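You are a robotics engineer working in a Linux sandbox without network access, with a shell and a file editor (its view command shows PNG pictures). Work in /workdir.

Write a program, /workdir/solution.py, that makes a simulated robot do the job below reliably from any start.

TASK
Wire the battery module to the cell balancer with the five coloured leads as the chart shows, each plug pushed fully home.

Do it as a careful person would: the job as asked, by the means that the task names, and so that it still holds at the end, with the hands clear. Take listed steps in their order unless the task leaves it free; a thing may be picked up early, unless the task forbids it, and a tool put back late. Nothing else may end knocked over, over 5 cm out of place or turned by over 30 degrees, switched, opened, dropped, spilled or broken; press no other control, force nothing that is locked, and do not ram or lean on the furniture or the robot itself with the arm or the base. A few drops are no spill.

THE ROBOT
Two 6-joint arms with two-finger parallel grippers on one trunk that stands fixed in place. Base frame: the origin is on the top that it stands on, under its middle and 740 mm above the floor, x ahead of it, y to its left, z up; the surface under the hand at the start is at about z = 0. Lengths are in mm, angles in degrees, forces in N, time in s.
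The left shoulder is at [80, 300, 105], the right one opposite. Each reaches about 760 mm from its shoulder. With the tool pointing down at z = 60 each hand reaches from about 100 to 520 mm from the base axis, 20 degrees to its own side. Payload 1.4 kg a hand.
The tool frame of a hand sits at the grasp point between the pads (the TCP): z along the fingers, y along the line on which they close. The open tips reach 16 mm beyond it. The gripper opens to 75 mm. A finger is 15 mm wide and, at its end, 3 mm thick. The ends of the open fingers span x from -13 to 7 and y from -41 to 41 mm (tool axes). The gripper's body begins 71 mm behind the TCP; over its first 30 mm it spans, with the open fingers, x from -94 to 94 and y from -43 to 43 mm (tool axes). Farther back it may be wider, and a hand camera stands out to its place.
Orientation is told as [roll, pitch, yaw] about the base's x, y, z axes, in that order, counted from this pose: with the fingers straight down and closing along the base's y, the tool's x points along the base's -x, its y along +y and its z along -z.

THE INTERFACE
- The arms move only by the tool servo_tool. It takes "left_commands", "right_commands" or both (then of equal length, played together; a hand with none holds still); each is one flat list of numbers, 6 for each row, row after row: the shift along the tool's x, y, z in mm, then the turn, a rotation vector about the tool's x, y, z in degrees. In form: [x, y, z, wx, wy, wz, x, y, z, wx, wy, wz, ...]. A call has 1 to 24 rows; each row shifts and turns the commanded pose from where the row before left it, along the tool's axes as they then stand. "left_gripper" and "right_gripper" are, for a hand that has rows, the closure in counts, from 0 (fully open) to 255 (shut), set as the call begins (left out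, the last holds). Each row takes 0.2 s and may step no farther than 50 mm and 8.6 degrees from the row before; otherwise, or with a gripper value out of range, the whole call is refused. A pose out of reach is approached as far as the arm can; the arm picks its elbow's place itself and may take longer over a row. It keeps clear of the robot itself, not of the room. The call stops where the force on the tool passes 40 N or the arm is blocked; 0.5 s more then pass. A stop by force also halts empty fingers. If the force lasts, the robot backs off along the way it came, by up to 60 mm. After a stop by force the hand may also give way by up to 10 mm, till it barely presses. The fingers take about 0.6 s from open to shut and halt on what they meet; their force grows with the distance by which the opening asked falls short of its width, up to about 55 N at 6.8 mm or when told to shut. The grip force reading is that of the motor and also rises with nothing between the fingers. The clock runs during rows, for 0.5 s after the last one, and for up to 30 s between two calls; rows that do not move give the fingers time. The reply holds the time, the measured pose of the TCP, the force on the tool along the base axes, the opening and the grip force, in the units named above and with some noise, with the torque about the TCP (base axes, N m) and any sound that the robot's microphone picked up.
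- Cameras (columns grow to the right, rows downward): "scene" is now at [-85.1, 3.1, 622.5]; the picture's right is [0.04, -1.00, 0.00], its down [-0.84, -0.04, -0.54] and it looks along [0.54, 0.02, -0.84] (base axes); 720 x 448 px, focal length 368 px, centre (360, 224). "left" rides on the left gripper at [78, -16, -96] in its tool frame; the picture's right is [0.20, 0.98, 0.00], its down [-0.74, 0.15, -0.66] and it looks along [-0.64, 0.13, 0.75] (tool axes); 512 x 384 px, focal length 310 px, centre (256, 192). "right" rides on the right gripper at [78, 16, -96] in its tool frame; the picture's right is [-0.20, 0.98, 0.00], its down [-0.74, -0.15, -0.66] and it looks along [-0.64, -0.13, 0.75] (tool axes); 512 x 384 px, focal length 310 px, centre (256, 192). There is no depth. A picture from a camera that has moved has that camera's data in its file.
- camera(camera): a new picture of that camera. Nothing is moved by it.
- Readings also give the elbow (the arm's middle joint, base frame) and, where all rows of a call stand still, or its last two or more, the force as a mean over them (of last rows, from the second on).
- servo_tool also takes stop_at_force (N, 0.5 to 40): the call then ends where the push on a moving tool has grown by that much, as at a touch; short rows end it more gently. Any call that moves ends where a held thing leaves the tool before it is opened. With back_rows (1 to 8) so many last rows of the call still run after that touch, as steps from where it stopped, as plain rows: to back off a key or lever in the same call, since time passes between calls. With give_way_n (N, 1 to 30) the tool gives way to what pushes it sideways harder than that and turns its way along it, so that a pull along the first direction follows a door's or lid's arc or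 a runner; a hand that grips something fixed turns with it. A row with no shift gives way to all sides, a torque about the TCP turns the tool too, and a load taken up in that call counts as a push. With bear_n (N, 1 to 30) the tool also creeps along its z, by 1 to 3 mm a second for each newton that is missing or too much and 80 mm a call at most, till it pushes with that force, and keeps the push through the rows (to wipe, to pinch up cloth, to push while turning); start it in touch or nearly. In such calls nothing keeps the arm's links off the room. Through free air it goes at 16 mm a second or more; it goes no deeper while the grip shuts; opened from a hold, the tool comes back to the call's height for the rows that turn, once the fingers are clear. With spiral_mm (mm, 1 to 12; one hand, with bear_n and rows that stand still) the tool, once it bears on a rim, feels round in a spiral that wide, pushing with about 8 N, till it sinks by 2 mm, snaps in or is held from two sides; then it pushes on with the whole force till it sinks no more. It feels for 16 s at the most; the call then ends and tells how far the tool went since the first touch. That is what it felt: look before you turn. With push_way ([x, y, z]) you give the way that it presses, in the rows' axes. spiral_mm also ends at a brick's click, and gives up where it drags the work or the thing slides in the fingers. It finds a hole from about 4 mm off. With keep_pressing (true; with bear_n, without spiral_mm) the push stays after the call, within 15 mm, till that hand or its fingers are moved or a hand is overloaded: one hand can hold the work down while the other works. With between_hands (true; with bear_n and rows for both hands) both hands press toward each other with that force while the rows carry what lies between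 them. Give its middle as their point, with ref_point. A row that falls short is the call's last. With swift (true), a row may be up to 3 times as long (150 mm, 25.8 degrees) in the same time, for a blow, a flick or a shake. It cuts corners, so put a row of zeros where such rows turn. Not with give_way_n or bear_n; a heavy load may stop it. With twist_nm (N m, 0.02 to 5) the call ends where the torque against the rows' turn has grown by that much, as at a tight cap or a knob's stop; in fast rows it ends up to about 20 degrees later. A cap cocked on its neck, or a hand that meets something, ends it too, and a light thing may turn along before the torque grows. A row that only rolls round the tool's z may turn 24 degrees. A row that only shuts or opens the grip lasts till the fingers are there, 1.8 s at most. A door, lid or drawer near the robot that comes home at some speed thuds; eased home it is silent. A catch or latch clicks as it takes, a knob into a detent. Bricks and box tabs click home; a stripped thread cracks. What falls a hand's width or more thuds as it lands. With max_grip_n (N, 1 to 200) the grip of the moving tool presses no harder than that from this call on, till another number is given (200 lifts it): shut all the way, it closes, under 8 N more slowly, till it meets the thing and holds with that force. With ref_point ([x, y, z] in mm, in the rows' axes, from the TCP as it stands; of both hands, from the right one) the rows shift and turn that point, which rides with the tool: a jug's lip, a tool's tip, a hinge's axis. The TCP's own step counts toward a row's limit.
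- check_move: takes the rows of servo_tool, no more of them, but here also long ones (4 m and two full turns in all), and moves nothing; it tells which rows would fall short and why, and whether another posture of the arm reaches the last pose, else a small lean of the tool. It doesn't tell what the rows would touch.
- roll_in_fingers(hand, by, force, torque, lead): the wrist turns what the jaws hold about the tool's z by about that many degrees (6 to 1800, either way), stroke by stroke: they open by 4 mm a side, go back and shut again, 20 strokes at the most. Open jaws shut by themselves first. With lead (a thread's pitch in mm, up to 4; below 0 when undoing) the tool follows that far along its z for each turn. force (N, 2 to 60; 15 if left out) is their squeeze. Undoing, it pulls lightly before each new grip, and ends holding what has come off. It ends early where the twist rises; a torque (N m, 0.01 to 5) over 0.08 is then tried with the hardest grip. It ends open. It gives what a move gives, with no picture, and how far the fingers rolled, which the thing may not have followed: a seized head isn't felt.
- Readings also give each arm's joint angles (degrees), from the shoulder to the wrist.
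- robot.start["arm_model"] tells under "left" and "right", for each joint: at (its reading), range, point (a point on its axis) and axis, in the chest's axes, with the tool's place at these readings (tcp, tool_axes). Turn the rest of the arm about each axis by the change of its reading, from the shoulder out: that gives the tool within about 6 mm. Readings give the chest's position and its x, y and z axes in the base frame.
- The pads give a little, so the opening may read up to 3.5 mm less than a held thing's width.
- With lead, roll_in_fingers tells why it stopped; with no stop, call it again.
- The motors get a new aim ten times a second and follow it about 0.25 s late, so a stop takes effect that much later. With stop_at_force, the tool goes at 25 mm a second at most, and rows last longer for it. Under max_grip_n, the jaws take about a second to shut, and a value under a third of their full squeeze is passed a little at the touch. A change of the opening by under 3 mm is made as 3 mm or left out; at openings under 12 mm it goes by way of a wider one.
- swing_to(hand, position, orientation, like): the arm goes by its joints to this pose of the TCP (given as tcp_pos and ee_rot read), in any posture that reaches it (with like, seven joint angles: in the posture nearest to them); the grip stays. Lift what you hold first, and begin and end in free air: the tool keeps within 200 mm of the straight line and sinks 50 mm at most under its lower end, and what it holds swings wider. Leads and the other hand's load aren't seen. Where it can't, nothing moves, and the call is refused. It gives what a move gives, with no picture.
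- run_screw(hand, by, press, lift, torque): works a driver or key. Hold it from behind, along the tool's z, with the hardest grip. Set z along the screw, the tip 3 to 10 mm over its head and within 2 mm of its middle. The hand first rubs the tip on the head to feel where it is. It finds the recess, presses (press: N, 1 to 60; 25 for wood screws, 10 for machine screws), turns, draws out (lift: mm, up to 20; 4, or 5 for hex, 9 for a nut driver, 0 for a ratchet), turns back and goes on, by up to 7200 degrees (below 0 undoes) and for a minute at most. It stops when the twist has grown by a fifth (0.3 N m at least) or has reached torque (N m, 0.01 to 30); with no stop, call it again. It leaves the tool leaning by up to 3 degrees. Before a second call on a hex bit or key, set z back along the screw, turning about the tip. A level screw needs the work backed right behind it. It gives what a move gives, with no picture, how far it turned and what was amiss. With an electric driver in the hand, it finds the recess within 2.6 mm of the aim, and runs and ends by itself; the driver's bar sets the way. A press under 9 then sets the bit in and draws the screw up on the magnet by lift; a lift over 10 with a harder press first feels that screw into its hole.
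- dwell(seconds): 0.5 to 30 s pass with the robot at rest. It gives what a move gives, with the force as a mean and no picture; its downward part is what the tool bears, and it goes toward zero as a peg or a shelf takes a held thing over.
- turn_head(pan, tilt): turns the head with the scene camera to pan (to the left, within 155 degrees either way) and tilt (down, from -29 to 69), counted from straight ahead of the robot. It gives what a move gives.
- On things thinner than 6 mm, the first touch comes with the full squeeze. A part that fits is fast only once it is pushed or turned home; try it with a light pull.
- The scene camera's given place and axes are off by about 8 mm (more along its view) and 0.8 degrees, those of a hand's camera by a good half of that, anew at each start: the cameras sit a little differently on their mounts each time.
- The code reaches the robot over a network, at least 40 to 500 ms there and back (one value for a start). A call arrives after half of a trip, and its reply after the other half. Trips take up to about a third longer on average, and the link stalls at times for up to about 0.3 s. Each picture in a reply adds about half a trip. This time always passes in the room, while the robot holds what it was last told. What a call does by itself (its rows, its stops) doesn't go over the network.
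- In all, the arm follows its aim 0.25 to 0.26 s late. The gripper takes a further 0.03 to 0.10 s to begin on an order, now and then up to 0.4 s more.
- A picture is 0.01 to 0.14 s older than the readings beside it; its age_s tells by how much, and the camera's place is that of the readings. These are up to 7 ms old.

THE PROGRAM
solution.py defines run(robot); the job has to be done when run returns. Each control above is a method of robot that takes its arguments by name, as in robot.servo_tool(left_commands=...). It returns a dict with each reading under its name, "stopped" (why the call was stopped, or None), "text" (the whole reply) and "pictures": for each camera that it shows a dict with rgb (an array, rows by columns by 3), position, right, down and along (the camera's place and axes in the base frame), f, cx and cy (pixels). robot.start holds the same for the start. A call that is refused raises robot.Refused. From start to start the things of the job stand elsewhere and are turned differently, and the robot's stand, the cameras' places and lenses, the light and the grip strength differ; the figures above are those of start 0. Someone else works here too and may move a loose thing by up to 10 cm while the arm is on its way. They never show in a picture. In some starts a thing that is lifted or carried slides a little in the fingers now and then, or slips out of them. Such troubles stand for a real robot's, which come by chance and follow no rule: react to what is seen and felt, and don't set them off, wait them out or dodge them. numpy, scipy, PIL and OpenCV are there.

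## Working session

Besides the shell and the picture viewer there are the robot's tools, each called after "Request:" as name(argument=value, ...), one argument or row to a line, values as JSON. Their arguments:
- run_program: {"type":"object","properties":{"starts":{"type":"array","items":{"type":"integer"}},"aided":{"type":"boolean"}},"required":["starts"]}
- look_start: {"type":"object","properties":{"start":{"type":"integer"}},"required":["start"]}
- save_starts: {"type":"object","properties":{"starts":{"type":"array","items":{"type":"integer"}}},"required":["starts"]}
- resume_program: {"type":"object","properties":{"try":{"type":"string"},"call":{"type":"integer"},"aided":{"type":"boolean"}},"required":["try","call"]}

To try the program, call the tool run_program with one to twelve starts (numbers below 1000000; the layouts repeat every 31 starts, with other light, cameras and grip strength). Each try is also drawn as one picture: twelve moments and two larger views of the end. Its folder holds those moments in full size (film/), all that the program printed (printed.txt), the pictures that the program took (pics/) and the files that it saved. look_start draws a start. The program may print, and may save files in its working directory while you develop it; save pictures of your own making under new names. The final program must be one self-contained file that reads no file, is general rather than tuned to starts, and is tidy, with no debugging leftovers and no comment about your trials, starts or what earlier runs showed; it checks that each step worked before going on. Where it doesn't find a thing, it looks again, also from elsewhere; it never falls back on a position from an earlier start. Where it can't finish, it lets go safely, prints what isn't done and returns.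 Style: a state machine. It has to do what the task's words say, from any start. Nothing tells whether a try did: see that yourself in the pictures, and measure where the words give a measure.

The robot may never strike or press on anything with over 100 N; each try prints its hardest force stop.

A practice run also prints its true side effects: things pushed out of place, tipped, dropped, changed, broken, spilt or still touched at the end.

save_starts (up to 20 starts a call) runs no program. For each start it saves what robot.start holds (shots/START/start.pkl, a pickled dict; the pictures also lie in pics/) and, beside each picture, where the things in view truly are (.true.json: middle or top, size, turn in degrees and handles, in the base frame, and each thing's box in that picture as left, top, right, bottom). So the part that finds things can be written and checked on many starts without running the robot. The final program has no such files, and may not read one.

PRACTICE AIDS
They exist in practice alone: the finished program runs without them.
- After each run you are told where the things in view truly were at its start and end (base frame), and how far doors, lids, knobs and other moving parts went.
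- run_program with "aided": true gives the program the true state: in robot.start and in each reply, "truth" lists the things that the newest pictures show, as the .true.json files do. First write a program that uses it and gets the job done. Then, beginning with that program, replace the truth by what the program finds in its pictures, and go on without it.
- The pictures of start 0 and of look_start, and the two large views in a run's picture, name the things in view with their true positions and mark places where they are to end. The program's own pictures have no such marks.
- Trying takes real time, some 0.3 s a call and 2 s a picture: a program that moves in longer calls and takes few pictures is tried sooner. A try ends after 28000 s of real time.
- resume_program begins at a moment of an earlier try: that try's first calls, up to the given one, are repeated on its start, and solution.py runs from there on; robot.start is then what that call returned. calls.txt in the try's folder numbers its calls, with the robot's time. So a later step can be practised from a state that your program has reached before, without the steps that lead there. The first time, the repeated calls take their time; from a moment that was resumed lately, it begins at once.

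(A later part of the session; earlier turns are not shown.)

```bash
cd /workdir && cat src/a_geometry.py && cat src/d_motion.py
```

```text
"""Wire a battery module to a cell balancer with five banana leads, as the chart shows.

The program has four layers:
  geometry  shapes of the things, of the hands and of the arms,
  sight     one Gaussian belief about cameras, arms and things, fitted to edges in the pictures,
  motion    paths, fine moves and pushes for arms whose joints are soft and have friction,
  job       a state machine that takes the plugs one by one and pushes each home.

Lengths are in mm, angles in radians, forces in N. A pose is a 4 x 4 matrix. The frame of a plug
lies in the front of its barrel with x along the pin, that of a socket in its mouth with x inward,
that of a box under the middle of its front face with x inward.
"""
import contextlib
import copy
import functools
import itertools
import math
from collections import namedtuple

import cv2
import numpy as np
from numpy import radians
from numpy.linalg import inv, norm
from scipy.linalg import null_space
from scipy.optimize import nnls
from scipy.sparse.csgraph import dijkstra
from scipy.spatial.distance import cdist
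from scipy.spatial.transform import Rotation

# ---------------------------------------------------------------- geometry

X, Y, Z = np.eye(3)
HANDS = ("left", "right")
COLOURS = ("black", "red", "white", "yellow", "blue")
ROWS = range(len(COLOURS))

Box = namedtuple("Box", "width depth face_top top light_face socket_names")
BOXES = {
    "module": Box(198.2, 135, 98, 114, True, ("B-", "B1", "B2", "B3", "B+")),
    "balancer": Box(204.5, 150, 122.7, 122.7, False, ("COM", "1", "2", "3", "4")),
}
FOOT, SOCKET_HEIGHT, SOCKET_PITCH, DISC_RADIUS, HOLE_RADIUS = 1.9, 40, 34, 9.35, 2.2
PIN, BARREL, BOOT, PLUG_RADIUS, CABLE, LEAD_SPAN = 18, 28, 9, 6, 300, 270

FINGER_TIP = np.array([7.3, 0, 13.5])
FINGER_SLANT = -0.082
FINGER_STATIONS = np.array([0, 4, 10, 18, 26, 34, 42, 50, 58, 85])
FINGER_THICKNESS = np.array([2.2, 2.7, 3.4, 4.3, 5.0, 6.9, 9.7, 12.3, 14.9, 40])
FINGER_BREADTH = np.array([14.1, 18.2, 24.4, 30.9, 37.1, 43.3, 49.6, 55.9, 62.2, 85])
CAMERA_MIDDLE, CAMERA_HALF = np.array([93, 16, -108]), 12
BODY, WRIST = ((-94, -43, -101), (20, 43, -57)), ((-40, -40, -200), (40, 40, -110))
GRIP_PLACE = -16
POSTS, POST_RADII, ARM_RADIUS = np.array([(10, 0), (60, 300), (60, -300)]), np.array([36, 66, 66]), 45
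ARM_PLATE, HEAD_PLATE = Box(234, 114, 22, 22, False, ()), Box(110, 110, 40, 40, False, ())
PLATES = ((ARM_PLATE, (3, 300)), (ARM_PLATE, (3, -300)), (HEAD_PLATE, (-45, 0)))


def turn(vector):
    return cv2.Rodrigues(np.asarray(vector, float))[0]


def turn_of(matrix):
    return cv2.Rodrigues(np.ascontiguousarray(matrix))[0].ravel()


def pose(position=(0, 0, 0), rotation=np.eye(3)):
    result = np.eye(4)
    result[:3, :3], result[:3, 3] = rotation, position
    return result


def nudge(six):
    return pose(six[:3], turn(six[3:]))


def upright(x, y, heading, z=0):
    return pose((x, y, z), turn(heading * Z))


def bearing_of(vector):
    return np.arctan2(vector[1], vector[0])


def wrapped(angle):
    return (angle + np.pi) % (2 * np.pi) - np.pi


def heading_of(frame):
    return bearing_of(frame[:, 0])


def apply(frame, points):
    return np.asarray(points) @ frame[:3, :3].T + frame[:3, 3]


def shifted(frame, vector):
    return pose(frame[:3, 3] + vector, frame[:3, :3])


def distance(a, b):
    return norm(a[:3, 3] - b[:3, 3])


def rolled(angle):
    return pose(rotation=turn(angle * X))


def grid(*axes):
    return np.stack(np.meshgrid(*axes, indexing="ij"), -1).reshape(-1, len(axes)).astype(float)


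def tool_attitude(pitch):
    """Fingers down and closing along y, then swung forward by the pitch."""
    return turn(-pitch * Y) @ np.diag([-1.0, 1, -1])


def socket_in_box(row):
    return pose((0, (2 - row) * SOCKET_PITCH, SOCKET_HEIGHT))


def box_bounds(box):
    return np.array([0, -box.width / 2, 0]), np.array([box.depth, box.width / 2, box.top])


def box_gap(box, frame, points):
    """Distance of each point from a box, negative inside it."""
    low, high = box_bounds(box)
    local = apply(inv(frame), points)
    beyond = np.maximum(low - local, local - high)
    return norm(np.maximum(beyond, 0), axis=-1) + np.minimum(beyond.max(-1), 0)


def hidden_by_box(box, frame, eye, points, margin=0):
    low, high = box_bounds(box)
    start = apply(inv(frame), eye)
    ray = apply(inv(frame), points) - start + 1e-9
    a, b = (low - margin - start) / ray, (high + margin - start) / ray
    enter, leave = np.minimum(a, b).max(-1), np.maximum(a, b).min(-1)
    return (enter < leave) & (enter < 1) & (leave > 0)


def on_finger(points):
    """From a finger's own axes, which start at its tip, to the tool frame."""
    return np.asarray(points, float) @ turn(FINGER_SLANT * Y).T + FINGER_TIP


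def finger_points(width, side, breadth=FINGER_BREADTH, thickness=FINGER_THICKNESS):
    """Points on one finger in the tool frame, by station from the tip on."""
    return on_finger([[(-share * b, side * (width / 2 + t * (1 - 0.5 * share) * outer), -a)
                       for share in np.linspace(0, 1, 6) for outer in (0, 1)]
                      for a, t, b in zip(FINGER_STATIONS, thickness, breadth)])


def shell_points(low, high, step=9):
    """Points all over the outside of a block."""
    points = grid(*[np.linspace(a, b, int((b - a) / step) + 2) for a, b in zip(low, high)])
    return points[((points == low) | (points == high)).any(1)]


def plug_points(front=PIN):
    return grid((front, -BARREL - BOOT), (-PLUG_RADIUS, PLUG_RADIUS), (-PLUG_RADIUS, PLUG_RADIUS))


def tilted(angle, pivot=(GRIP_PLACE, 0, 0)):
    """A turn of a plug that lowers its pin."""
    return pose(pivot) @ pose(rotation=turn(angle * Y)) @ pose(-np.array(pivot))


def tilt_of(plug):
    return -np.arcsin(plug[2, 0])


def grip_on_plug(pitch, lean=0.0, width=2 * PLUG_RADIUS):
    """The tool in the frame of a lying plug: the fingertips beside the barrel and down on the table."""
    attitude, up = turn(lean * X) @ tool_attitude(pitch), turn(lean * X) @ Z
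    tips = np.vstack([finger_points(width, side)[0] for side in (-1, 1)]) @ attitude.T
    return pose((GRIP_PLACE - tips[:, 0].mean()) * X - (PLUG_RADIUS + tips[:, 2].min()) / up[2] * up, attitude)


@functools.cache
def hand_points(hand, width):
    """Points on the outside of a hand, in its tool frame."""
    hull = (FINGER_BREADTH[0] + 1.27 * np.minimum(FINGER_STATIONS, 70), FINGER_THICKNESS[0] + 0.22 * FINGER_STATIONS)
    fingers = [finger_points(width, side, *hull).reshape(-1, 3) for side in (-1, 1)]
    camera = CAMERA_MIDDLE * (1, -1 if hand == "left" else 1, 1)
    return np.vstack([*fingers, shell_points(camera - CAMERA_HALF, camera + CAMERA_HALF), shell_points(*BODY), shell_points(*WRIST, 16)])


class Chain:
    """Kinematics of one six-joint arm."""
    JOINTS = [0, 1, 3, 4, 5, 6]
    TURN_WEIGHT = np.array([1, 1, 1, 200, 200, 200.0])

    def __init__(self, start, hand):
        model, chest = start["arm_model"][hand], np.array(start["chest position"])
        self.rest = radians(model["at"])[self.JOINTS]
        self.limits = radians(model["range"])[self.JOINTS]
        self.points = np.array(model["point"])[self.JOINTS] + chest
        axes = np.array(model["axis"], float)[self.JOINTS]
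        self.axes = axes / norm(axes, axis=1, keepdims=True)
        self.tool = pose(model["tcp"] + chest, Rotation.from_matrix(np.transpose(model["tool_axes"])).as_matrix())

    def links(self, q):
        """The tool's pose, and a point and the axis of each joint."""
        rotation, shift = np.eye(3), np.zeros(3)
        points, axes = np.empty((6, 3)), np.empty((6, 3))
        for i in range(6):
            points[i], axes[i] = rotation @ self.points[i] + shift, rotation @ self.axes[i]
            rotation = rotation @ turn(self.axes[i] * (q[i] - self.rest[i]))
            shift = points[i] - rotation @ self.points[i]
        return pose(shift, rotation) @ self.tool, points, axes

    def forward(self, q):
        return self.links(q)[0]

    def jacobian(self, q, point=(0, 0, 0)):
        tool, points, axes = self.links(q)
        return np.vstack([np.cross(axes, apply(tool, point) - points).T, axes.T])

    def solve(self, target, seed=None, margin=0.0, offset=0.0):
        """Joint angles which, with the offset added, give a pose of the tool; None if it is out of reach."""
        if seed is None:
            bearing = bearing_of(apply(target, (0, 0, -180)) - self.points[0])
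            twist = np.arctan2(target[0, 1], target[1, 1]) + bearing
            seed = [-bearing, 0.3, 1.9, 0.7, np.pi / 2, wrapped(twist)]
        low, high = self.limits[:, 0] + margin, self.limits[:, 1] - margin
        q = np.clip(seed, low, high)
        for _ in range(25):
            tool = self.forward(q + offset)
            error = np.r_[target[:3, 3] - tool[:3, 3], turn_of(target[:3, :3] @ tool[:3, :3].T)] * self.TURN_WEIGHT
            if norm(error) < 0.03:
                return q
            jacobian = self.jacobian(q + offset) * self.TURN_WEIGHT[:, None]
            step = np.linalg.solve(jacobian.T @ jacobian + 25 * np.eye(6), jacobian.T @ error)
            q = np.clip(q + step * min(1, 0.5 / np.abs(step).max()), low, high)
        return None


# ---------------------------------------------------------------- motion


class Setback(Exception):
    """A step did not work."""


class HeldBack(Setback):
    """A lead keeps the hand from following."""


class Lost(Setback):
    """A box is not where a hand's camera should see it."""


def closure_for(width):
    return round(255 - 3.43 * width)


class Arm:
    """One arm. Its joints are springs with friction: each trails its aim by some slack, and bends under load."""
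    SLACK = radians([0.25, 0.47, 0.55, 0.7, 0.48, 0.3])
    STIFFNESS = 1000.0 * np.array([80, 80, 80, 10, 10, 10])
    MOST_BEND = radians(27)
    LEAST_ELBOW, MOST_SHOULDER, LEAST_REACH = radians(18), radians(88), 260
    DETOURS = ((45, 0), (90, 0), (0, 170), (45, 170), (100, 190), (-50, 190))
    RUN_UP, MOST_LAG, MOST_TUG = radians(0.5), 22, 38
    STEERING_WEIGHT = np.array([1, 1, 1, 15, 15, 15.0])
    ROW_SHIFT, ROW_TURN, ROW_SWING, ROWS_PER_CALL = 45, radians(8), radians(9), 24

    def __init__(self, world, hand):
        self.world, self.hand, self.chain = world, hand, world.chains[hand]
        self.side = 1 if hand == "left" else -1
        self.aim, self.slack, self.way = self.joints(), self.SLACK.copy(), np.zeros(6)
        self.heard_snap = False

    def joints(self):
        return self.world.joints(self.hand)

    def tool(self, q=None):
        return self.world.tool(self.hand, q)

    def width(self):
        return self.world.width(self.hand)

    def solve(self, target, seed=None, margin=radians(1.5)):
        return self.chain.solve(target, seed, margin, self.world.belief[self.hand + " joints"])

    def parked(self):
        bearing = self.side * radians(55)
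        return self.solve(upright(60, self.side * 300, bearing) @ pose((230, 0, 170), tool_attitude(radians(25))))

    def clearance(self, q, width):
        """The least gap between the hand, with what it holds, and the boxes, their plugs or the robot's own stand."""
        points = hand_points(self.hand, round(width))
        if self.world.holder == self.hand:
            points = np.vstack([points, apply(self.world.plug(), plug_points())])
        tool, joints, _ = self.chain.links(q + self.world.belief[self.hand + " joints"])
        points, forearm = apply(tool, points), np.linspace(joints[2], joints[4], 10)
        gaps = [norm(forearm[:, :2] - POSTS[0], axis=1).min() - POST_RADII[0] - ARM_RADIUS]
        gaps += [box_gap(BOXES[name], frame, points).min() for name, frame in self.world.boxes().items()]
        gaps += [box_gap(plate, upright(*place, 0), points).min() for plate, place in PLATES]
        for frame in self.world.seated_plugs():
            local = apply(inv(frame), points)
            gaps.append(norm(local - np.outer(np.clip(local[:, 0], -BARREL, 0), X), axis=1).min() - PLUG_RADIUS + 3)
        return min(gaps + [(norm(points[:, None, :2] - POSTS, axis=-1) - POST_RADII).min()])

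    def reaches(self, target, width, gap=6):
        """A posture for a pose that is well within reach and clear of things, or None."""
        q = self.solve(target, margin=radians(4))
        at_ease = q is not None and q[2] > self.LEAST_ELBOW and abs(q[0]) < self.MOST_SHOULDER
        return q if at_ease and self.clearance(q, width) > gap else None

    def rows_between(self, a, b):
        step = inv(self.chain.forward(a)) @ self.chain.forward(b)
        return max(norm(step[:3, 3]) / self.ROW_SHIFT, norm(turn_of(step[:3, :3])) / self.ROW_TURN, np.abs(b - a).max() / self.ROW_SWING)

    def line(self, a, b, swung=False):
        """Joint angles that ease the tool from one posture to another, straight or swung round the shoulder."""
        axis = self.chain.points[0] * (1, 1, 0)
        start, end = (self.tool(q)[:3, 3] - axis for q in (a, b))
        least = min(self.LEAST_REACH, norm(start[:2]), norm(end[:2]))
        path = []
        for share in np.linspace(0, 1, int(1.6 * self.rows_between(a, b)) + 3)[1:-1]:
            share = share * share * (3 - 2 * share)
            q, place = a + share * (b - a), start + share * (end - start)
            place[:2] = self.tool(q)[:2, 3] - axis[:2] if swung else place[:2] * max(1, least / norm(place[:2]))
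            even = self.solve(pose(axis + place, self.tool(q)[:3, :3]), q, 0)
            path.append(q if even is None else even)
        return path + [b]

    def raised(self, tool, rise, seed=None):
        """A pose above the given one, drawn toward the shoulder as far as the arm's length asks for."""
        homeward = (self.chain.points[0] - tool[:3, 3]) * (1, 1, 0)
        for length in (0, 15, 30, 50):
            target = shifted(tool, rise * Z + length * homeward / norm(homeward))
            q = self.solve(target, self.joints() if seed is None else seed)
            if q is not None and q[2] > self.LEAST_ELBOW:
                break
        return target

    def path(self, stops, swung=False):
        return [q for a, b in itertools.pairwise([self.joints()] + stops) for q in self.line(a, b, swung)]

    def detours(self, q):
        """Ways out of a posture, by rising and drawing back from the boxes, each with its length."""
        tool, back = self.tool(q), -self.world.box("balancer")[:3, 0]
        yield 0, []
        for length, height in self.DETOURS:
            place = self.raised(shifted(tool, length * back), max(height - tool[2, 3], 0), q)
            via = self.solve(place, q)
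            if via is not None and distance(place, tool) > 10:
                yield distance(place, tool), [via]

    def route(self, goal, width):
        """A path to the goal: the shortest that keeps well clear of things, else the one that keeps clearest, or None."""
        ends = (self.joints(), goal)
        gaps = [self.clearance(q, width) for q in ends]
        best, widest = None, min(gaps + [4]) - 3
        ways = [(out + home + 60 * swung, first + last, swung)
                for (out, first), (home, last), swung in itertools.product(*map(self.detours, ends), (False, True))]
        for _, stops, swung in sorted(ways, key=lambda way: way[0]):
            path = self.path(stops + [goal], swung)
            along = np.linspace(0, len(path) - 1, len(path))
            wanted = np.minimum(18, np.minimum(gaps[0] - 2 + 1.5 * along, gaps[1] - 2 + 1.5 * along[::-1]))
            met = np.array([self.clearance(q, width) for q in path])
            if all(met > wanted):
                return path
            if met.min() > widest:
                best, widest = path, met.min()
        return best

    def send(self, aims, closure=None):
        """Command a row of aims, then rest for a moment. Tells whether the robot played it all."""
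        stops = [q for a, b in itertools.pairwise([self.aim] + aims) for q in np.linspace(a, b, int(1.05 * self.rows_between(a, b)) + 2)[1:]]
        stops.append(stops[-1])
        for first in range(0, len(stops), self.ROWS_PER_CALL):
            batch = stops[first:first + self.ROWS_PER_CALL]
            steps = [inv(here) @ there for here, there in itertools.pairwise(map(self.chain.forward, [self.aim] + batch))]
            order = {self.hand + "_commands": np.ravel([(step[:3, 3], np.degrees(turn_of(step[:3, :3]))) for step in steps]).tolist()}
            if closure is not None:
                order[self.hand + "_gripper"] = closure
            reply = self.world.readings = self.world.robot.servo_tool(**order)
            self.aim = batch[-1]
            self.heard_snap |= "snap" in str(reply.get("heard"))
            if reply["stopped"] or "out of reach" in reply["text"]:
                self.aim, self.way = self.joints(), np.zeros(6)
                return False
        return True

    def follow(self, path, closure=None, free=True):
        """Move along a path, leading each joint by its slack; in free air, learn from where the joints end up."""
        mark, way_before = self.joints(), self.way
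        lead, aims = self.aim - mark if free else self.way * self.slack, []
        for q in path:
            moves = np.abs(q - mark) > radians(0.06)
            self.way, mark = np.where(moves, np.sign(q - mark), self.way), np.where(moves, q, mark)
            lead = np.where(moves, self.way * self.slack, lead)
            aims.append(q + lead)
        if not self.send(aims, closure):
            raise Setback("the arm was stopped")
        if free:
            if distance(self.tool(), self.tool(path[-1])) > self.MOST_LAG:
                raise HeldBack("the hand is held back")
            short = path[-1] - self.joints()
            turned = (self.way * way_before < 0) & (len(path) < 4)
            self.slack = np.clip(self.slack + 0.2 * turned * self.way * short, 0.6 * self.SLACK, 1.5 * self.SLACK)
            self.aim = self.aim - short + np.clip(0.4 * short, -radians(0.15), radians(0.15))

    def near(self, target, seed=None):
        q = self.solve(target, self.joints() if seed is None else seed, 0)
        if q is None:
            raise Setback("a pose is out of reach")
        return q

    def move(self, *targets, closure=None, free=True):
        self.follow(self.path([self.near(target) for target in targets]), closure, free=free)

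    def travel(self, goal, width=None):
        path = None if goal is None else self.route(goal, width or self.width())
        if path is None:
            raise Setback("there is no clear way")
        if self.world.holder == self.hand:
            self.tug(path)
        else:
            self.follow(path, width and closure_for(width))

    def tug(self, path):
        """Follow a path with a lead in the hand, piece by piece, so as to stop before the lead is pulled hard."""
        for first in range(0, len(path), 2):
            piece = path[first:first + 2]
            self.follow(piece, free=False)
            if distance(self.tool(), self.tool(piece[-1])) > self.MOST_TUG:
                raise HeldBack("the lead is caught")

    def steering(self, q, point):
        """How each joint shifts a point of the tool and turns the tool, the turn weighted as a length."""
        return self.chain.jacobian(q + self.world.belief[self.hand + " joints"], point) * self.STEERING_WEIGHT[:, None]

    def run_up(self, target, onward, point):
        """Go to a pose in such a way that the joints can creep on from there, and steer a little, without turning back."""
        q = self.near(target)
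        steering = self.steering(q, point)
        wishes = [20 * onward] + [5 * onward + 1.5 * side * across for across in null_space([onward]).T for side in (-1, 1)]
        way = min(grid(*[(-1, 1)] * 6), key=lambda way: sum(nnls(steering * way, np.r_[wish, 0, 0, 0])[1] for wish in wishes))
        self.follow(self.path([q - way * self.RUN_UP]) + [q - share * way * self.RUN_UP for share in (1, 0.5, 0)])

    def creep(self, point, *targets):
        """Bring a point of the tool exactly to its places, in small steps for which no joint turns back through its slack."""
        q, path = self.joints(), []
        self.aim = q + self.way * self.slack
        for target in targets:
            start, length = q, distance(self.tool(q), target)
            for _ in range(2):
                tool, steering = self.tool(q), self.steering(q, point)
                wish = np.r_[apply(target, point) - apply(tool, point), turn_of(target[:3, :3] @ tool[:3, :3].T)] * self.STEERING_WEIGHT
                q = start + self.way * nnls(steering * self.way, wish + steering @ (q - start))[0]
            path += list(np.linspace(start, q, int(length / 3) + 2)[1:])
        if not self.send([q + self.way * self.slack for q in path]):
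            raise Setback("the arm was stopped")

    def felt(self):
        return norm(self.world.readings[self.hand + "_contact_force"])

    def leans_on_something(self):
        """A push with the pin leaves hardly any torque about the grasp point; a touch with the hand's body does."""
        return norm(self.world.readings[self.hand + "_wrist_torque"]) > 1.3

    def grip(self, width):
        self.send([self.aim] * 3, closure_for(width))

    def bend(self, q, force, point):
        """How far the joints' aims have to lie ahead for a point of the tool to push with this force."""
        return self.steering(q, point)[:3].T @ force / self.STIFFNESS

    def share_allowed(self, q, bend):
        """How many times a bend fits into what the joints can take."""
        room = np.where(bend > 0, self.chain.limits[:, 1] - q, q - self.chain.limits[:, 0]) - radians(2)
        return (np.clip(room, 0, self.MOST_BEND) / (np.abs(bend) + 1e-9)).min()

    def strength(self, q, way, point):
        """The greatest force with which a point of the tool can push that way."""
        return self.share_allowed(q, self.bend(q, way, point))

    def push(self, target, force, point):
        """Hold the tool at a pose while a point of it pushes. Tells whether that went without a stop."""
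        q, now = self.near(target), self.joints()
        bend = q + self.way * self.slack + self.bend(q, force, point) - now
        return self.send([now + bend * min(1, self.share_allowed(now, bend))])

    def relax(self):
        """Take the load off the joints. If that moves them far, their aim was not where it was believed to be."""
        self.send([self.joints()])
        self.way = np.zeros(6)
        if np.abs(self.joints() - self.aim).max() > radians(3):
            self.aim = self.joints()
```

```bash
cd /workdir && sed -n 1,390p src/e_job.py
```

```text
# ---------------------------------------------------------------- job

PITCH, STEEP_PITCH, FLAT_PITCH = radians([45, 10, 53])
PICK_WIDTH, RELEASE_WIDTH, DRAW_WIDTH, HELD_WIDTH = 23, 19, 28, 10.8
# A cable is pinched only lightly: the thin fingertips would dig into it if they shut all the way.
PINCH_WIDTH = 2.6
CARRY_HEIGHT, SHED_HEIGHT, STANDOFF = 75, 170, 16
PICK_LEANS, PUSH_LEANS = radians([0, 6, -6, 12, -12]), radians([0, 15, -15, 30, -30, 42, -42])
DRAW_PITCHES, DRAW_YAWS = radians([10, 28, 44]), radians([0, 25, -25])
ENOUGH_FORCE = 32
# Poses from which to look at a lying plug: the tool's pitch in degrees, and how far back and up from the grip.
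GLANCES = ((25, 25, 60), (25, 50, 70), (35, 30, 55), (25, 25, 100), (44, 35, 45), (25, 25, 130), (35, 0, 110))
# Aims for the pin, aside and up from the middle of the hole.
ENTRY_TRIALS = ((0, 0.3), (0, 0.3), (0, 2.2), (0, -1.6), (1.8, 1.2), (-1.8, -0.6), (0, 4.4), (0, -4),
                (-1.8, 1.2), (1.8, -0.6), (0, 6.6), (0, -6.4))
# Forces with which to feel for the hole. A pin that is in sinks by GIVE between them; one on the rim reads DEPTH_ON_RIM.
PROBES, GIVE, DEPTH_ON_RIM, SURELY_IN = (4, 10), 3.5, 1, 9
# Pushes along the socket, aside and up.
PUSHES = ((15, 0, 0), (20, 0, 0), (24, 0, 0), (27, 0, 0), (30, 0, 0), (32, 0, 0), (5, 0, 0), (31, 0, -3), (31, 3, 0), (31, -3, 0), (31, 0, 3))
MOST_FELT = 36
# A plug that stands out by less than the first gap is home, by less than the second it is past its snap.
HOME_GAP, SNAP_GAP = 0.7, 2.5

# A plug on the table, its cable, and whether it is seen itself or only that cable.
Loose = namedtuple("Loose", "colour place cable seen")
# Plugging: take the plug that lies at `place` with this grip, and push it into a box with the hand leaning.
Plugging = namedtuple("Plugging", "cost colour place hand box lean pitch grip glance")
# Pressing: take a new hold of a plug that sticks in its socket, and push it home.
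Pressing = namedtuple("Pressing", "cost colour place hand box lean pitch")
# Drawing: take hold of a lead at `place`, and lay that part of it down at `goal`. The grips are those at either end.
Drawing = namedtuple("Drawing", "cost colour place hand goal grips")
# A way to shift a lead from a hold to a goal, with the places where its loose plugs will then lie.
Shift = namedtuple("Shift", "cost hold goal places by_barrel")


def cheapest(tasks):
    return min(tasks, key=lambda task: task.cost, default=None)


@functools.cache
def held(pitch):
    """A plug in the tool frame."""
    return inv(grip_on_plug(pitch)) @ pose(-1.7 * Z)


def boot_of(plug):
    return apply(plug, -(BARREL + BOOT) * X)


def area_of(points):
    return cv2.convexHull(np.array(points, np.float32)[:, :2].copy())


def cover(areas, plug, stations=(-10, -BARREL, -55)):
    """1 if a part of a plug lies in one of the areas of the table, 0 if it is well outside them all."""
    points = apply(plug, np.outer(stations, X))[:, :2].tolist()
    return ramp(max((cv2.pointPolygonTest(area, point, True) for area in areas for point in points), default=-np.inf), -24, 0)


def trailed(plug, length, hold, goal):
    """Where a plug comes to lie when its cable is towed from a hold that far behind it."""
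    start = barrel = apply(plug, -BARREL / 2 * X)
    reach = max(norm(start - hold), 0.88 * (length + BARREL / 2 + BOOT))
    for point in np.linspace(hold, goal, 10):
        barrel = point + (barrel - point) * min(1, reach / (norm(barrel - point) + 1e-6))
    turned = wrapped(bearing_of(barrel - goal) - heading_of(plug)) * ramp(norm(barrel - start), 0, 50)
    return upright(*barrel[:2], heading_of(plug) + turned, PLUG_RADIUS) @ pose(BARREL / 2 * X)


def sprung_back(start, place):
    """A lead is stiff: the shorter the way of a plug, the more of its turn is lost again when the hand lets go."""
    lost = wrapped(heading_of(start) - heading_of(place)) * (0.12 + 0.35 * ramp(distance(start, place), 130, 40))
    return place @ pose(-30 * X) @ upright(0, 0, lost) @ pose(30 * X)


def with_other_end(lead):
    return itertools.zip_longest(lead, lead[::-1] if len(lead) > 1 else ())


class Planner:
    """Works out which plug to take next, with which hand and how."""

    def __init__(self, world, arms, rows):
        self.world, self.arms, self.rows = world, arms, rows
        self.top, self.stuck, self.failed_holds, self.failed_pushes = None, [], [], []

    def open_boxes(self, colour):
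        return [name for name in BOXES if self.rows[colour] not in self.world.seated[name]]

    def plugged_boxes(self, colour):
        return [name for name in BOXES if name not in self.open_boxes(colour)]

    def socket(self, colour, box):
        return self.world.socket(box, self.rows[colour])

    def failures_at(self, colour, place):
        return [task for task in self.failed_holds if task.colour == colour and distance(task.place, place) < 15]

    def failures_in(self, colour, box):
        return [task for task in self.failed_pushes if (task.colour, task.box) == (colour, box)]

    def penalty(self, hand, colour, place):
        return sum(300 + 300 * (task.hand == hand) for task in self.failures_at(colour, place))

    def aside(self, frame):
        """How far to the left of the middle between the boxes a thing lies."""
        return apply(inv(self.world.box("balancer")), frame[:3, 3])[1] - BOXES["balancer"].width / 2

    def loose(self, colour, place, seen=True):
        return Loose(colour, place, [(length, frame) for length, frame in self.top.follow_cable(colour, boot_of(place)) if length < 170], seen)

    def likeliest(self, colour, sightings):
        """The loose plugs of a colour among sightings from several pictures; those that can never be taken count for less."""
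        rated = [(sighting.merit - 0.1 * len(self.failures_at(colour, sighting.frame)), sighting.frame) for sighting in sightings]
        kept = []
        for merit, place in sorted(rated, key=lambda entry: -entry[0]):
            if merit > 0.42 and all(distance(place, plug.place) > 22 for plug in kept):
                kept.append(self.loose(colour, place))
        return kept[:len(self.open_boxes(colour))]

    def hidden_end(self, colour, lead):
        """Where a plug that isn't seen has to be, found by following the cable from the other end; None if that can't be done."""
        top = self.top
        starts = [boot_of(plug.place) for plug in lead] + [top.shown_at(boot_of(self.socket(colour, box))) for box in self.plugged_boxes(colour)]
        cable = top.follow_cable(colour, starts[0] if starts else top.points[top.layers[colour] == top.layers[colour].max()][0])
        return self.loose(colour, cable[-1][1] @ upright(-BARREL - BOOT, 0, np.pi), False) if cable else None

    # ---- the order of work

    def arch(self, colour, boxes=BOXES):
        """Corners of the part of the table over which a lead hangs when it is plugged into these boxes."""
        sockets = [self.socket(colour, box) for box in boxes]
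        return [(1 - share) * apply(near, -out * X) + share * apply(far, -out * X)
                for near, far in zip(sockets, sockets[::-1]) for share, out in ((0, 0), (0, 80), (0.4, 145))]

    def arches(self, but):
        """The areas under the leads that are plugged in. A plug that lies there can't be lifted without lifting them too."""
        return [area_of(self.arch(colour, boxes)) for colour in COLOURS if colour != but and (boxes := self.plugged_boxes(colour))]

    def order(self, leads):
        """The order of colours in which the fewest leads get under an earlier one; a lead that is begun comes first."""
        @functools.cache
        def covers(earlier, colour):
            arch, lying = self.arch(earlier), [frame[:3, 3] for plug in leads[earlier] for _, frame in plug.cable]
            return [max((cover([area_of(area)], plug.place) for plug in leads[colour]), default=0) for area in (arch, arch + lying)]

        def cost(colour, earlier):
            fenced, brushed = np.transpose([covers(other, colour) for other in earlier])
            return fenced.max() + 0.1 * brushed.sum() + len(earlier) * (20 * len(self.plugged_boxes(colour)) + 0.01 * len(leads[colour]))

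        return min(itertools.permutations(leads), key=lambda order: sum(cost(order[rank], order[:rank]) for rank in range(1, len(order))))

    def upset(self, plug, box, other):
        """How much plugging one end of a lead upsets its other end: by passing over it, twisting, covering or dragging it."""
        socket = self.socket(plug.colour, box)
        passes_over = (self.aside(other.place) - self.aside(plug.place)) * (self.aside(other.place) - self.aside(socket)) < 0
        twists = (self.aside(other.place) > self.aside(plug.place)) == (self.aside(socket) > 0)
        return (passes_over + 0.35 * twists + 0.4 * cover([area_of(self.arch(plug.colour, [box]))], other.place)
                + ramp(distance(other.place, socket), 200, 380))

    def tasks(self, colour, lead):
        """What to do with a lead, the best first: draw it clear if it lies badly and that is likely to help, else plug an end in."""
        boxes, arches = self.open_boxes(colour), self.arches(colour)
        pushes = {box: self.easiest_pushes(colour, box) for box in boxes}
        pluggings = [{box: task for box in boxes if (task := self.plugging(plug, box, pushes[box]))} for plug in lead]
        fenced = [cover(arches, plug.place) > 0.75 for plug in lead]
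        awkward = [under or not tasks or bool(self.failures_at(colour, plug.place)) for plug, tasks, under in zip(lead, pluggings, fenced)]
        drawing = any(awkward) and self.drawing(lead, awkward, {hand for box in boxes for hand in pushes[box]})
        drawn = sum(isinstance(task, Drawing) and task.colour == colour for task in self.failed_holds)
        if drawing and (all(awkward) or (any(fenced) and drawn < 3) or drawing.cost + 100 * drawn < 350):
            yield drawing
        rated = []
        for (plug, other), tasks, later in zip(with_other_end(lead), pluggings, pluggings[::-1]):
            for box, task in tasks.items():
                second = min((second.cost for name, second in later.items() if name != box), default=700)
                rated.append((task.cost + (second + 500 * self.upset(plug, box, other) if other else 0), task))
        yield min(rated, key=lambda entry: entry[0], default=(0, drawing))[1]

    # ---- ways to do it

    def ways_to_push(self, arm, colour, box, pitches):
        """The leans and pitches in which a hand can plug a socket, each with its effort; a leaning wrist can push harder."""
        socket, failed = self.socket(colour, box), [task for task in self.failures_in(colour, box) if task.hand == arm.hand]
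        for lean, pitch in itertools.product(PUSH_LEANS, pitches):
            home = socket @ rolled(lean) @ inv(held(pitch))
            postures = (arm.reaches(shifted(home, rise * Z - back * socket[:3, 0]), RELEASE_WIDTH, 4.5)
                        for back, rise in ((0, 0), (PIN + STANDOFF, 0), (PIN + STANDOFF, CARRY_HEIGHT - SOCKET_HEIGHT)))
            postures = list(itertools.takewhile(lambda q: q is not None, postures))
            if len(postures) == 3:
                weakness = max(ENOUGH_FORCE - arm.strength(postures[0], socket[:3, 0], held(pitch)[:3, 3]), 0)
                penalty = sum(60 + 200 * ((task.lean, task.pitch) == (lean, pitch)) for task in failed)
                yield 15 * weakness + 40 * abs(lean) + 100 * (pitch - PITCH) + penalty, lean, pitch

    def easiest_pushes(self, colour, box, pitches=(PITCH,)):
        return {hand: push for hand, arm in self.arms.items() if (push := min(self.ways_to_push(arm, colour, box, pitches), default=None))}

    @staticmethod
    def way_to_take(arm, plug):
        """A grip on a lying plug and a posture from which to look at it first, or None."""
        grips = (grip_on_plug(PITCH, lean, PICK_WIDTH) for lean in PICK_LEANS)
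        grip = next((grip for grip in grips if all(arm.reaches(shifted(plug @ grip, rise * Z), PICK_WIDTH) is not None for rise in (0, 26))), None)
        for pitch, back, rise in GLANCES if grip is not None else ():
            glance = arm.reaches(shifted(plug @ pose(-back * X) @ grip_on_plug(radians(pitch)), rise * Z), PICK_WIDTH, 10)
            if glance is not None:
                return grip, glance
        return None

    def plugging(self, plug, box, pushes):
        middle = (plug.place[1, 3] + self.socket(plug.colour, box)[1, 3]) / 2
        return cheapest(Plugging(effort - 0.1 * self.arms[hand].side * middle + self.penalty(hand, plug.colour, plug.place),
                                 plug.colour, plug.place, hand, box, lean, pitch, *way)
                        for hand, (effort, lean, pitch) in pushes.items()
                        if plug.seen and (way := self.way_to_take(self.arms[hand], plug.place)))

    def pressing(self, colour, box):
        return cheapest(Pressing(effort, colour, self.socket(colour, box), hand, box, lean, pitch)
                        for hand, (effort, lean, pitch) in self.easiest_pushes(colour, box, (PITCH, FLAT_PITCH)).items())

    # ---- drawing a lead clear

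    def within_span(self, colour, point, span):
        return all(norm(boot_of(self.socket(colour, box)) - point) < span for box in self.plugged_boxes(colour))

    def easily_taken(self, place, hands):
        """Whether a hand can take a plug there, even if it comes to lie a little turned."""
        places = [place] + [place @ pose(-40 * X) @ upright(0, 0, angle) @ pose(30 * X) for angle in radians([15, -15])]
        return any(all(self.way_to_take(self.arms[hand], place) for place in places) for hand in hands)

    def drawbacks(self, plug):
        """A function that tells what speaks against a place for a plug."""
        arches, boxes, surroundings = self.arches(plug.colour), self.world.boxes(), grid(range(-50, 20, 5), range(-20, 21, 5), 0)

        def cost(place):
            gap = min(box_gap(BOXES[name], frame, place[:3, 3]) for name, frame in boxes.items())
            askew = abs(wrapped(heading_of(place) - heading_of(boxes["balancer"])))
            return (500 * cover(arches, place, (5, -BARREL, -55)) + 500 * self.top.clutter(apply(place, surroundings), plug.colour)
                    + 150 * ramp(gap, 80, 20) + 80 * max(askew - 1, 0))
        return cost

    def effort_to_hold(self, plug, hold):
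        crowd = self.top.clutter(apply(hold, grid(range(-12, 13, 4), (-18, -14, -10, 10, 14, 18), 0)))
        return 400 * crowd + 800 * cover(self.arches(plug.colour), hold, (10, -10))

    def swings(self, plug, other=None):
        """Ways to lay a plug elsewhere by its barrel. It swings about a point of its cable, and keeps off the lead's other end."""
        hold, here, drawbacks = plug.place @ pose(GRIP_PLACE * X), plug.place[:3, 3], self.drawbacks(plug)
        pivot = ([apply(plug.place, -130 * X)] + [frame[:3, 3] for length, frame in plug.cable if 50 < length < 110])[-1]
        other_leg = np.array([other.place[:3, 3]] + [frame[:3, 3] for length, frame in other.cable if length < 90] if other else [1e3 * Z])
        effort = self.effort_to_hold(plug, hold) + (drawbacks(other.place) if other else 0)
        for spot in here + grid(*[np.arange(-175, 176, 25)] * 2, 0):
            swing = wrapped(bearing_of(spot - pivot) - heading_of(plug.place))
            if norm(spot - here) > 30 and abs(swing) < radians(110) and self.within_span(plug.colour, spot, LEAD_SPAN - 20):
                cost = (effort + 0.5 * norm(spot - here) + max(norm(here - pivot) - norm(spot - pivot), 0)
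                        + 400 * ramp(cdist(np.linspace(here, spot, 20)[5:], other_leg).min(), 25, 12))
                for bend in radians([0, 20, -20]):
                    laid = upright(*spot[:2], heading_of(plug.place) + 1.2 * swing + bend, PLUG_RADIUS)
                    place = sprung_back(plug.place, laid)
                    crowded = ramp(cdist(apply(place, np.outer((PIN, -BARREL), X)), other_leg).min(), 45, 20)
                    yield Shift(cost + 80 * abs(bend) + 200 * crowded + drawbacks(place), hold, laid @ pose(GRIP_PLACE * X),
                                [place] + ([other.place] if other else []), True)

    def tows(self, plug, other):
        """Ways to tow a lead by the cable behind a plug. The plugs trail after the hand, also from under other leads."""
        drawbacks = self.drawbacks(plug)
        for length, hold in plug.cable:
            effort, here = self.effort_to_hold(plug, hold), hold[:3, 3]
            ends = [(plug.place, length)] + ([(other.place, CABLE - length)] if other else [])
            for way, heading in itertools.product(range(50, 231, 30), radians(range(0, 360, 15))):
                spot = apply(upright(*here[:2], heading, PLUG_RADIUS), way * X)
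                if (spot - here) @ (plug.place[:3, 3] - here) > 0.35 * way * norm(plug.place[:3, 3] - here):
                    continue
                places = [trailed(*end, here, spot) for end in ends]
                turned = wrapped(bearing_of(places[0][:3, 3] - spot) - bearing_of(plug.place[:3, 3] - here))
                places = [sprung_back(start, place) for (start, _), place in zip(ends, places)]
                crowded = ramp(distance(*places), 35, 15) if other else 0
                cramped = ramp(min(norm(spot[:2] - POSTS, axis=1) - POST_RADII), 130, 50)
                cost = effort + 0.5 * way + 200 * crowded + 100 * cramped + 400 * self.top.clutter(np.linspace(here, spot, 40)[8:])
                if self.within_span(plug.colour, spot, LEAD_SPAN - length):
                    yield Shift(cost + sum(map(drawbacks, places)), hold, upright(*spot[:2], heading_of(hold) + turned, PLUG_RADIUS), places, False)

    def ways_to_hold(self, colour, hold):
        """The hands and grips with which a lead can be taken hold of, each with its cost and posture, the best first."""
        ways = []
        for (hand, arm), pitch, flip, yaw in itertools.product(self.arms.items(), DRAW_PITCHES, (0, np.pi), DRAW_YAWS):
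            grip = upright(0, 0, flip) @ pose(-GRIP_PLACE * X) @ grip_on_plug(pitch)
            q = arm.reaches(hold @ upright(0, 0, yaw) @ grip, DRAW_WIDTH, 10)
            ways += [] if q is None else [(self.penalty(hand, colour, hold) + 60 * pitch + 150 * abs(yaw), arm, grip, yaw, q)]
        return sorted(ways, key=lambda way: way[0])

    @staticmethod
    def drawings_for(colour, shift, ways_to_hold):
        turned = wrapped(heading_of(shift.goal) - heading_of(shift.hold))
        for (cost, arm, grip, yaw, q), last_yaw in itertools.product(ways_to_hold, DRAW_YAWS[:1 if shift.by_barrel else 3]):
            grips = [upright(0, 0, angle) @ grip for angle in (yaw, last_yaw)]
            end = arm.reaches(shift.goal @ grips[1], DRAW_WIDTH, 10)
            if end is not None and np.abs(end - q).max() < radians(150) and all(arm.clearance(step, DRAW_WIDTH) > 8 for step in arm.line(q, end)):
                cost += 100 * abs(last_yaw) + 300 * max(-last_yaw * turned, 0) + 80 * ramp(min(q[2], end[2]), radians(40), radians(20))
                yield Drawing(cost, colour, shift.hold, arm.hand, shift.goal, grips)

    def drawing(self, lead, awkward, hands):
        """The best way to shift a lead so that its plugs can be taken by one of these hands; None if there is none."""
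        @functools.cache
        def easily_taken(x, y, heading):
            return self.easily_taken(upright(15 * x, 15 * y, heading / 6, PLUG_RADIUS), hands)

        shifts, colour, holds, best = [], lead[0].colour, {}, Drawing(2500, *[None] * 5)
        for (plug, other), flags in zip(with_other_end(lead), (awkward, awkward[::-1])):
            for shift in itertools.chain(self.tows(plug, other), self.swings(plug, other) if plug.seen else ()):
                left_lying = [flag and distance(end.place, place) < 25 for flag, end, place in zip(flags, (plug, other), shift.places)]
                shifts.append(shift._replace(cost=shift.cost + 200 * sum(left_lying) + 400 * (sum(left_lying) == sum(flags))))
        for shift in sorted(shifts, key=lambda shift: shift.cost)[:2000]:
            if shift.cost > best.cost - 10:
                break
            if id(shift.hold) not in holds:
                holds[id(shift.hold)] = self.ways_to_hold(colour, shift.hold)
            cost = shift.cost + min((way[0] for way in holds[id(shift.hold)]), default=np.inf)
            for place in shift.places:
                cost += 300 * (cost < best.cost and not easily_taken(*np.round([*place[:2, 3] / 15, 6 * heading_of(place)])))
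            task = next(self.drawings_for(colour, shift, holds[id(shift.hold)]), None) if cost < best.cost else None
            if task and task.cost + cost - holds[id(shift.hold)][0][0] < best.cost:
                best = task._replace(cost=task.cost + cost - holds[id(shift.hold)][0][0])
        return best if best.hand else None


class Job:
    """The state machine. Each state does one step, checks it, and returns the next state."""
    MOST_SETBACKS = 40

    def __init__(self, robot):
        self.robot, self.world = robot, World(robot)
        self.arms = {hand: Arm(self.world, hand) for hand in HANDS}
        self.planner, self.task, self.trouble = None, None, None
        self.setbacks, self.times_lost, self.has_shed, self.at_socket = 0, 0, False, False

    def run(self):
        state = self.clear_view
        while state:
            try:
                state = state()
            except (Setback, self.robot.Refused) as trouble:
                print(f"{state.__name__}: {trouble}")
                self.trouble, self.setbacks = trouble, self.setbacks + 1
                self.times_lost += isinstance(trouble, Lost)
                state = self.recover if self.setbacks < self.MOST_SETBACKS + 4 else self.give_up
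        self.report()

    @property
    def arm(self):
        return self.arms[self.task.hand]

    def socket(self):
        return self.planner.socket(self.task.colour, self.task.box)

    def report(self):
        missing = [(colour, name) for colour in COLOURS for name in (self.planner.open_boxes(colour) if self.planner else BOXES)]
        missing += self.planner.stuck if self.planner else []
        print("Not done: " + ", ".join(f"{colour} lead to the {name}" for colour, name in missing) if missing else "All ten plugs are home.")

    def turn_head(self, pan, tilt):
        self.world.readings = self.robot.turn_head(pan=pan, tilt=tilt)

    def look(self, hand):
        """A picture from a hand, and the boxes that should be in it but are not."""
        view = self.world.hand_view(hand)
        fits = {name: self.world.fit_box(view, name) for name in BOXES}
        return view, [name for name, hits in fits.items() if hits == 0 or (hits and self.world.one_socket_off(view, name))]

    def go_to(self, hand, target):
        """Bring an empty hand to a pose from which to look, if it can get there."""
        arm = self.arms[hand]
        q = arm.reaches(target, PICK_WIDTH, 12)
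        path = None if q is None else arm.route(q, PICK_WIDTH)
        if path is not None:
            arm.follow(path, closure_for(PICK_WIDTH))
        return path is not None

    def park(self, hand):
        arm = self.arms[hand]
        if np.abs(arm.joints() - arm.parked()).max() > radians(5):
            arm.travel(arm.parked())

    # ---- getting ready

    def clear_view(self):
        for hand, arm in self.arms.items():
            x, y, _ = arm.tool()[:3, 3]
            raised = arm.solve(pose((x - 60, y, 165), tool_attitude(radians(25))))
            arm.follow(arm.path([raised, arm.parked()]))
            self.world.fit_fingers(hand)
        return self.study_bench
```

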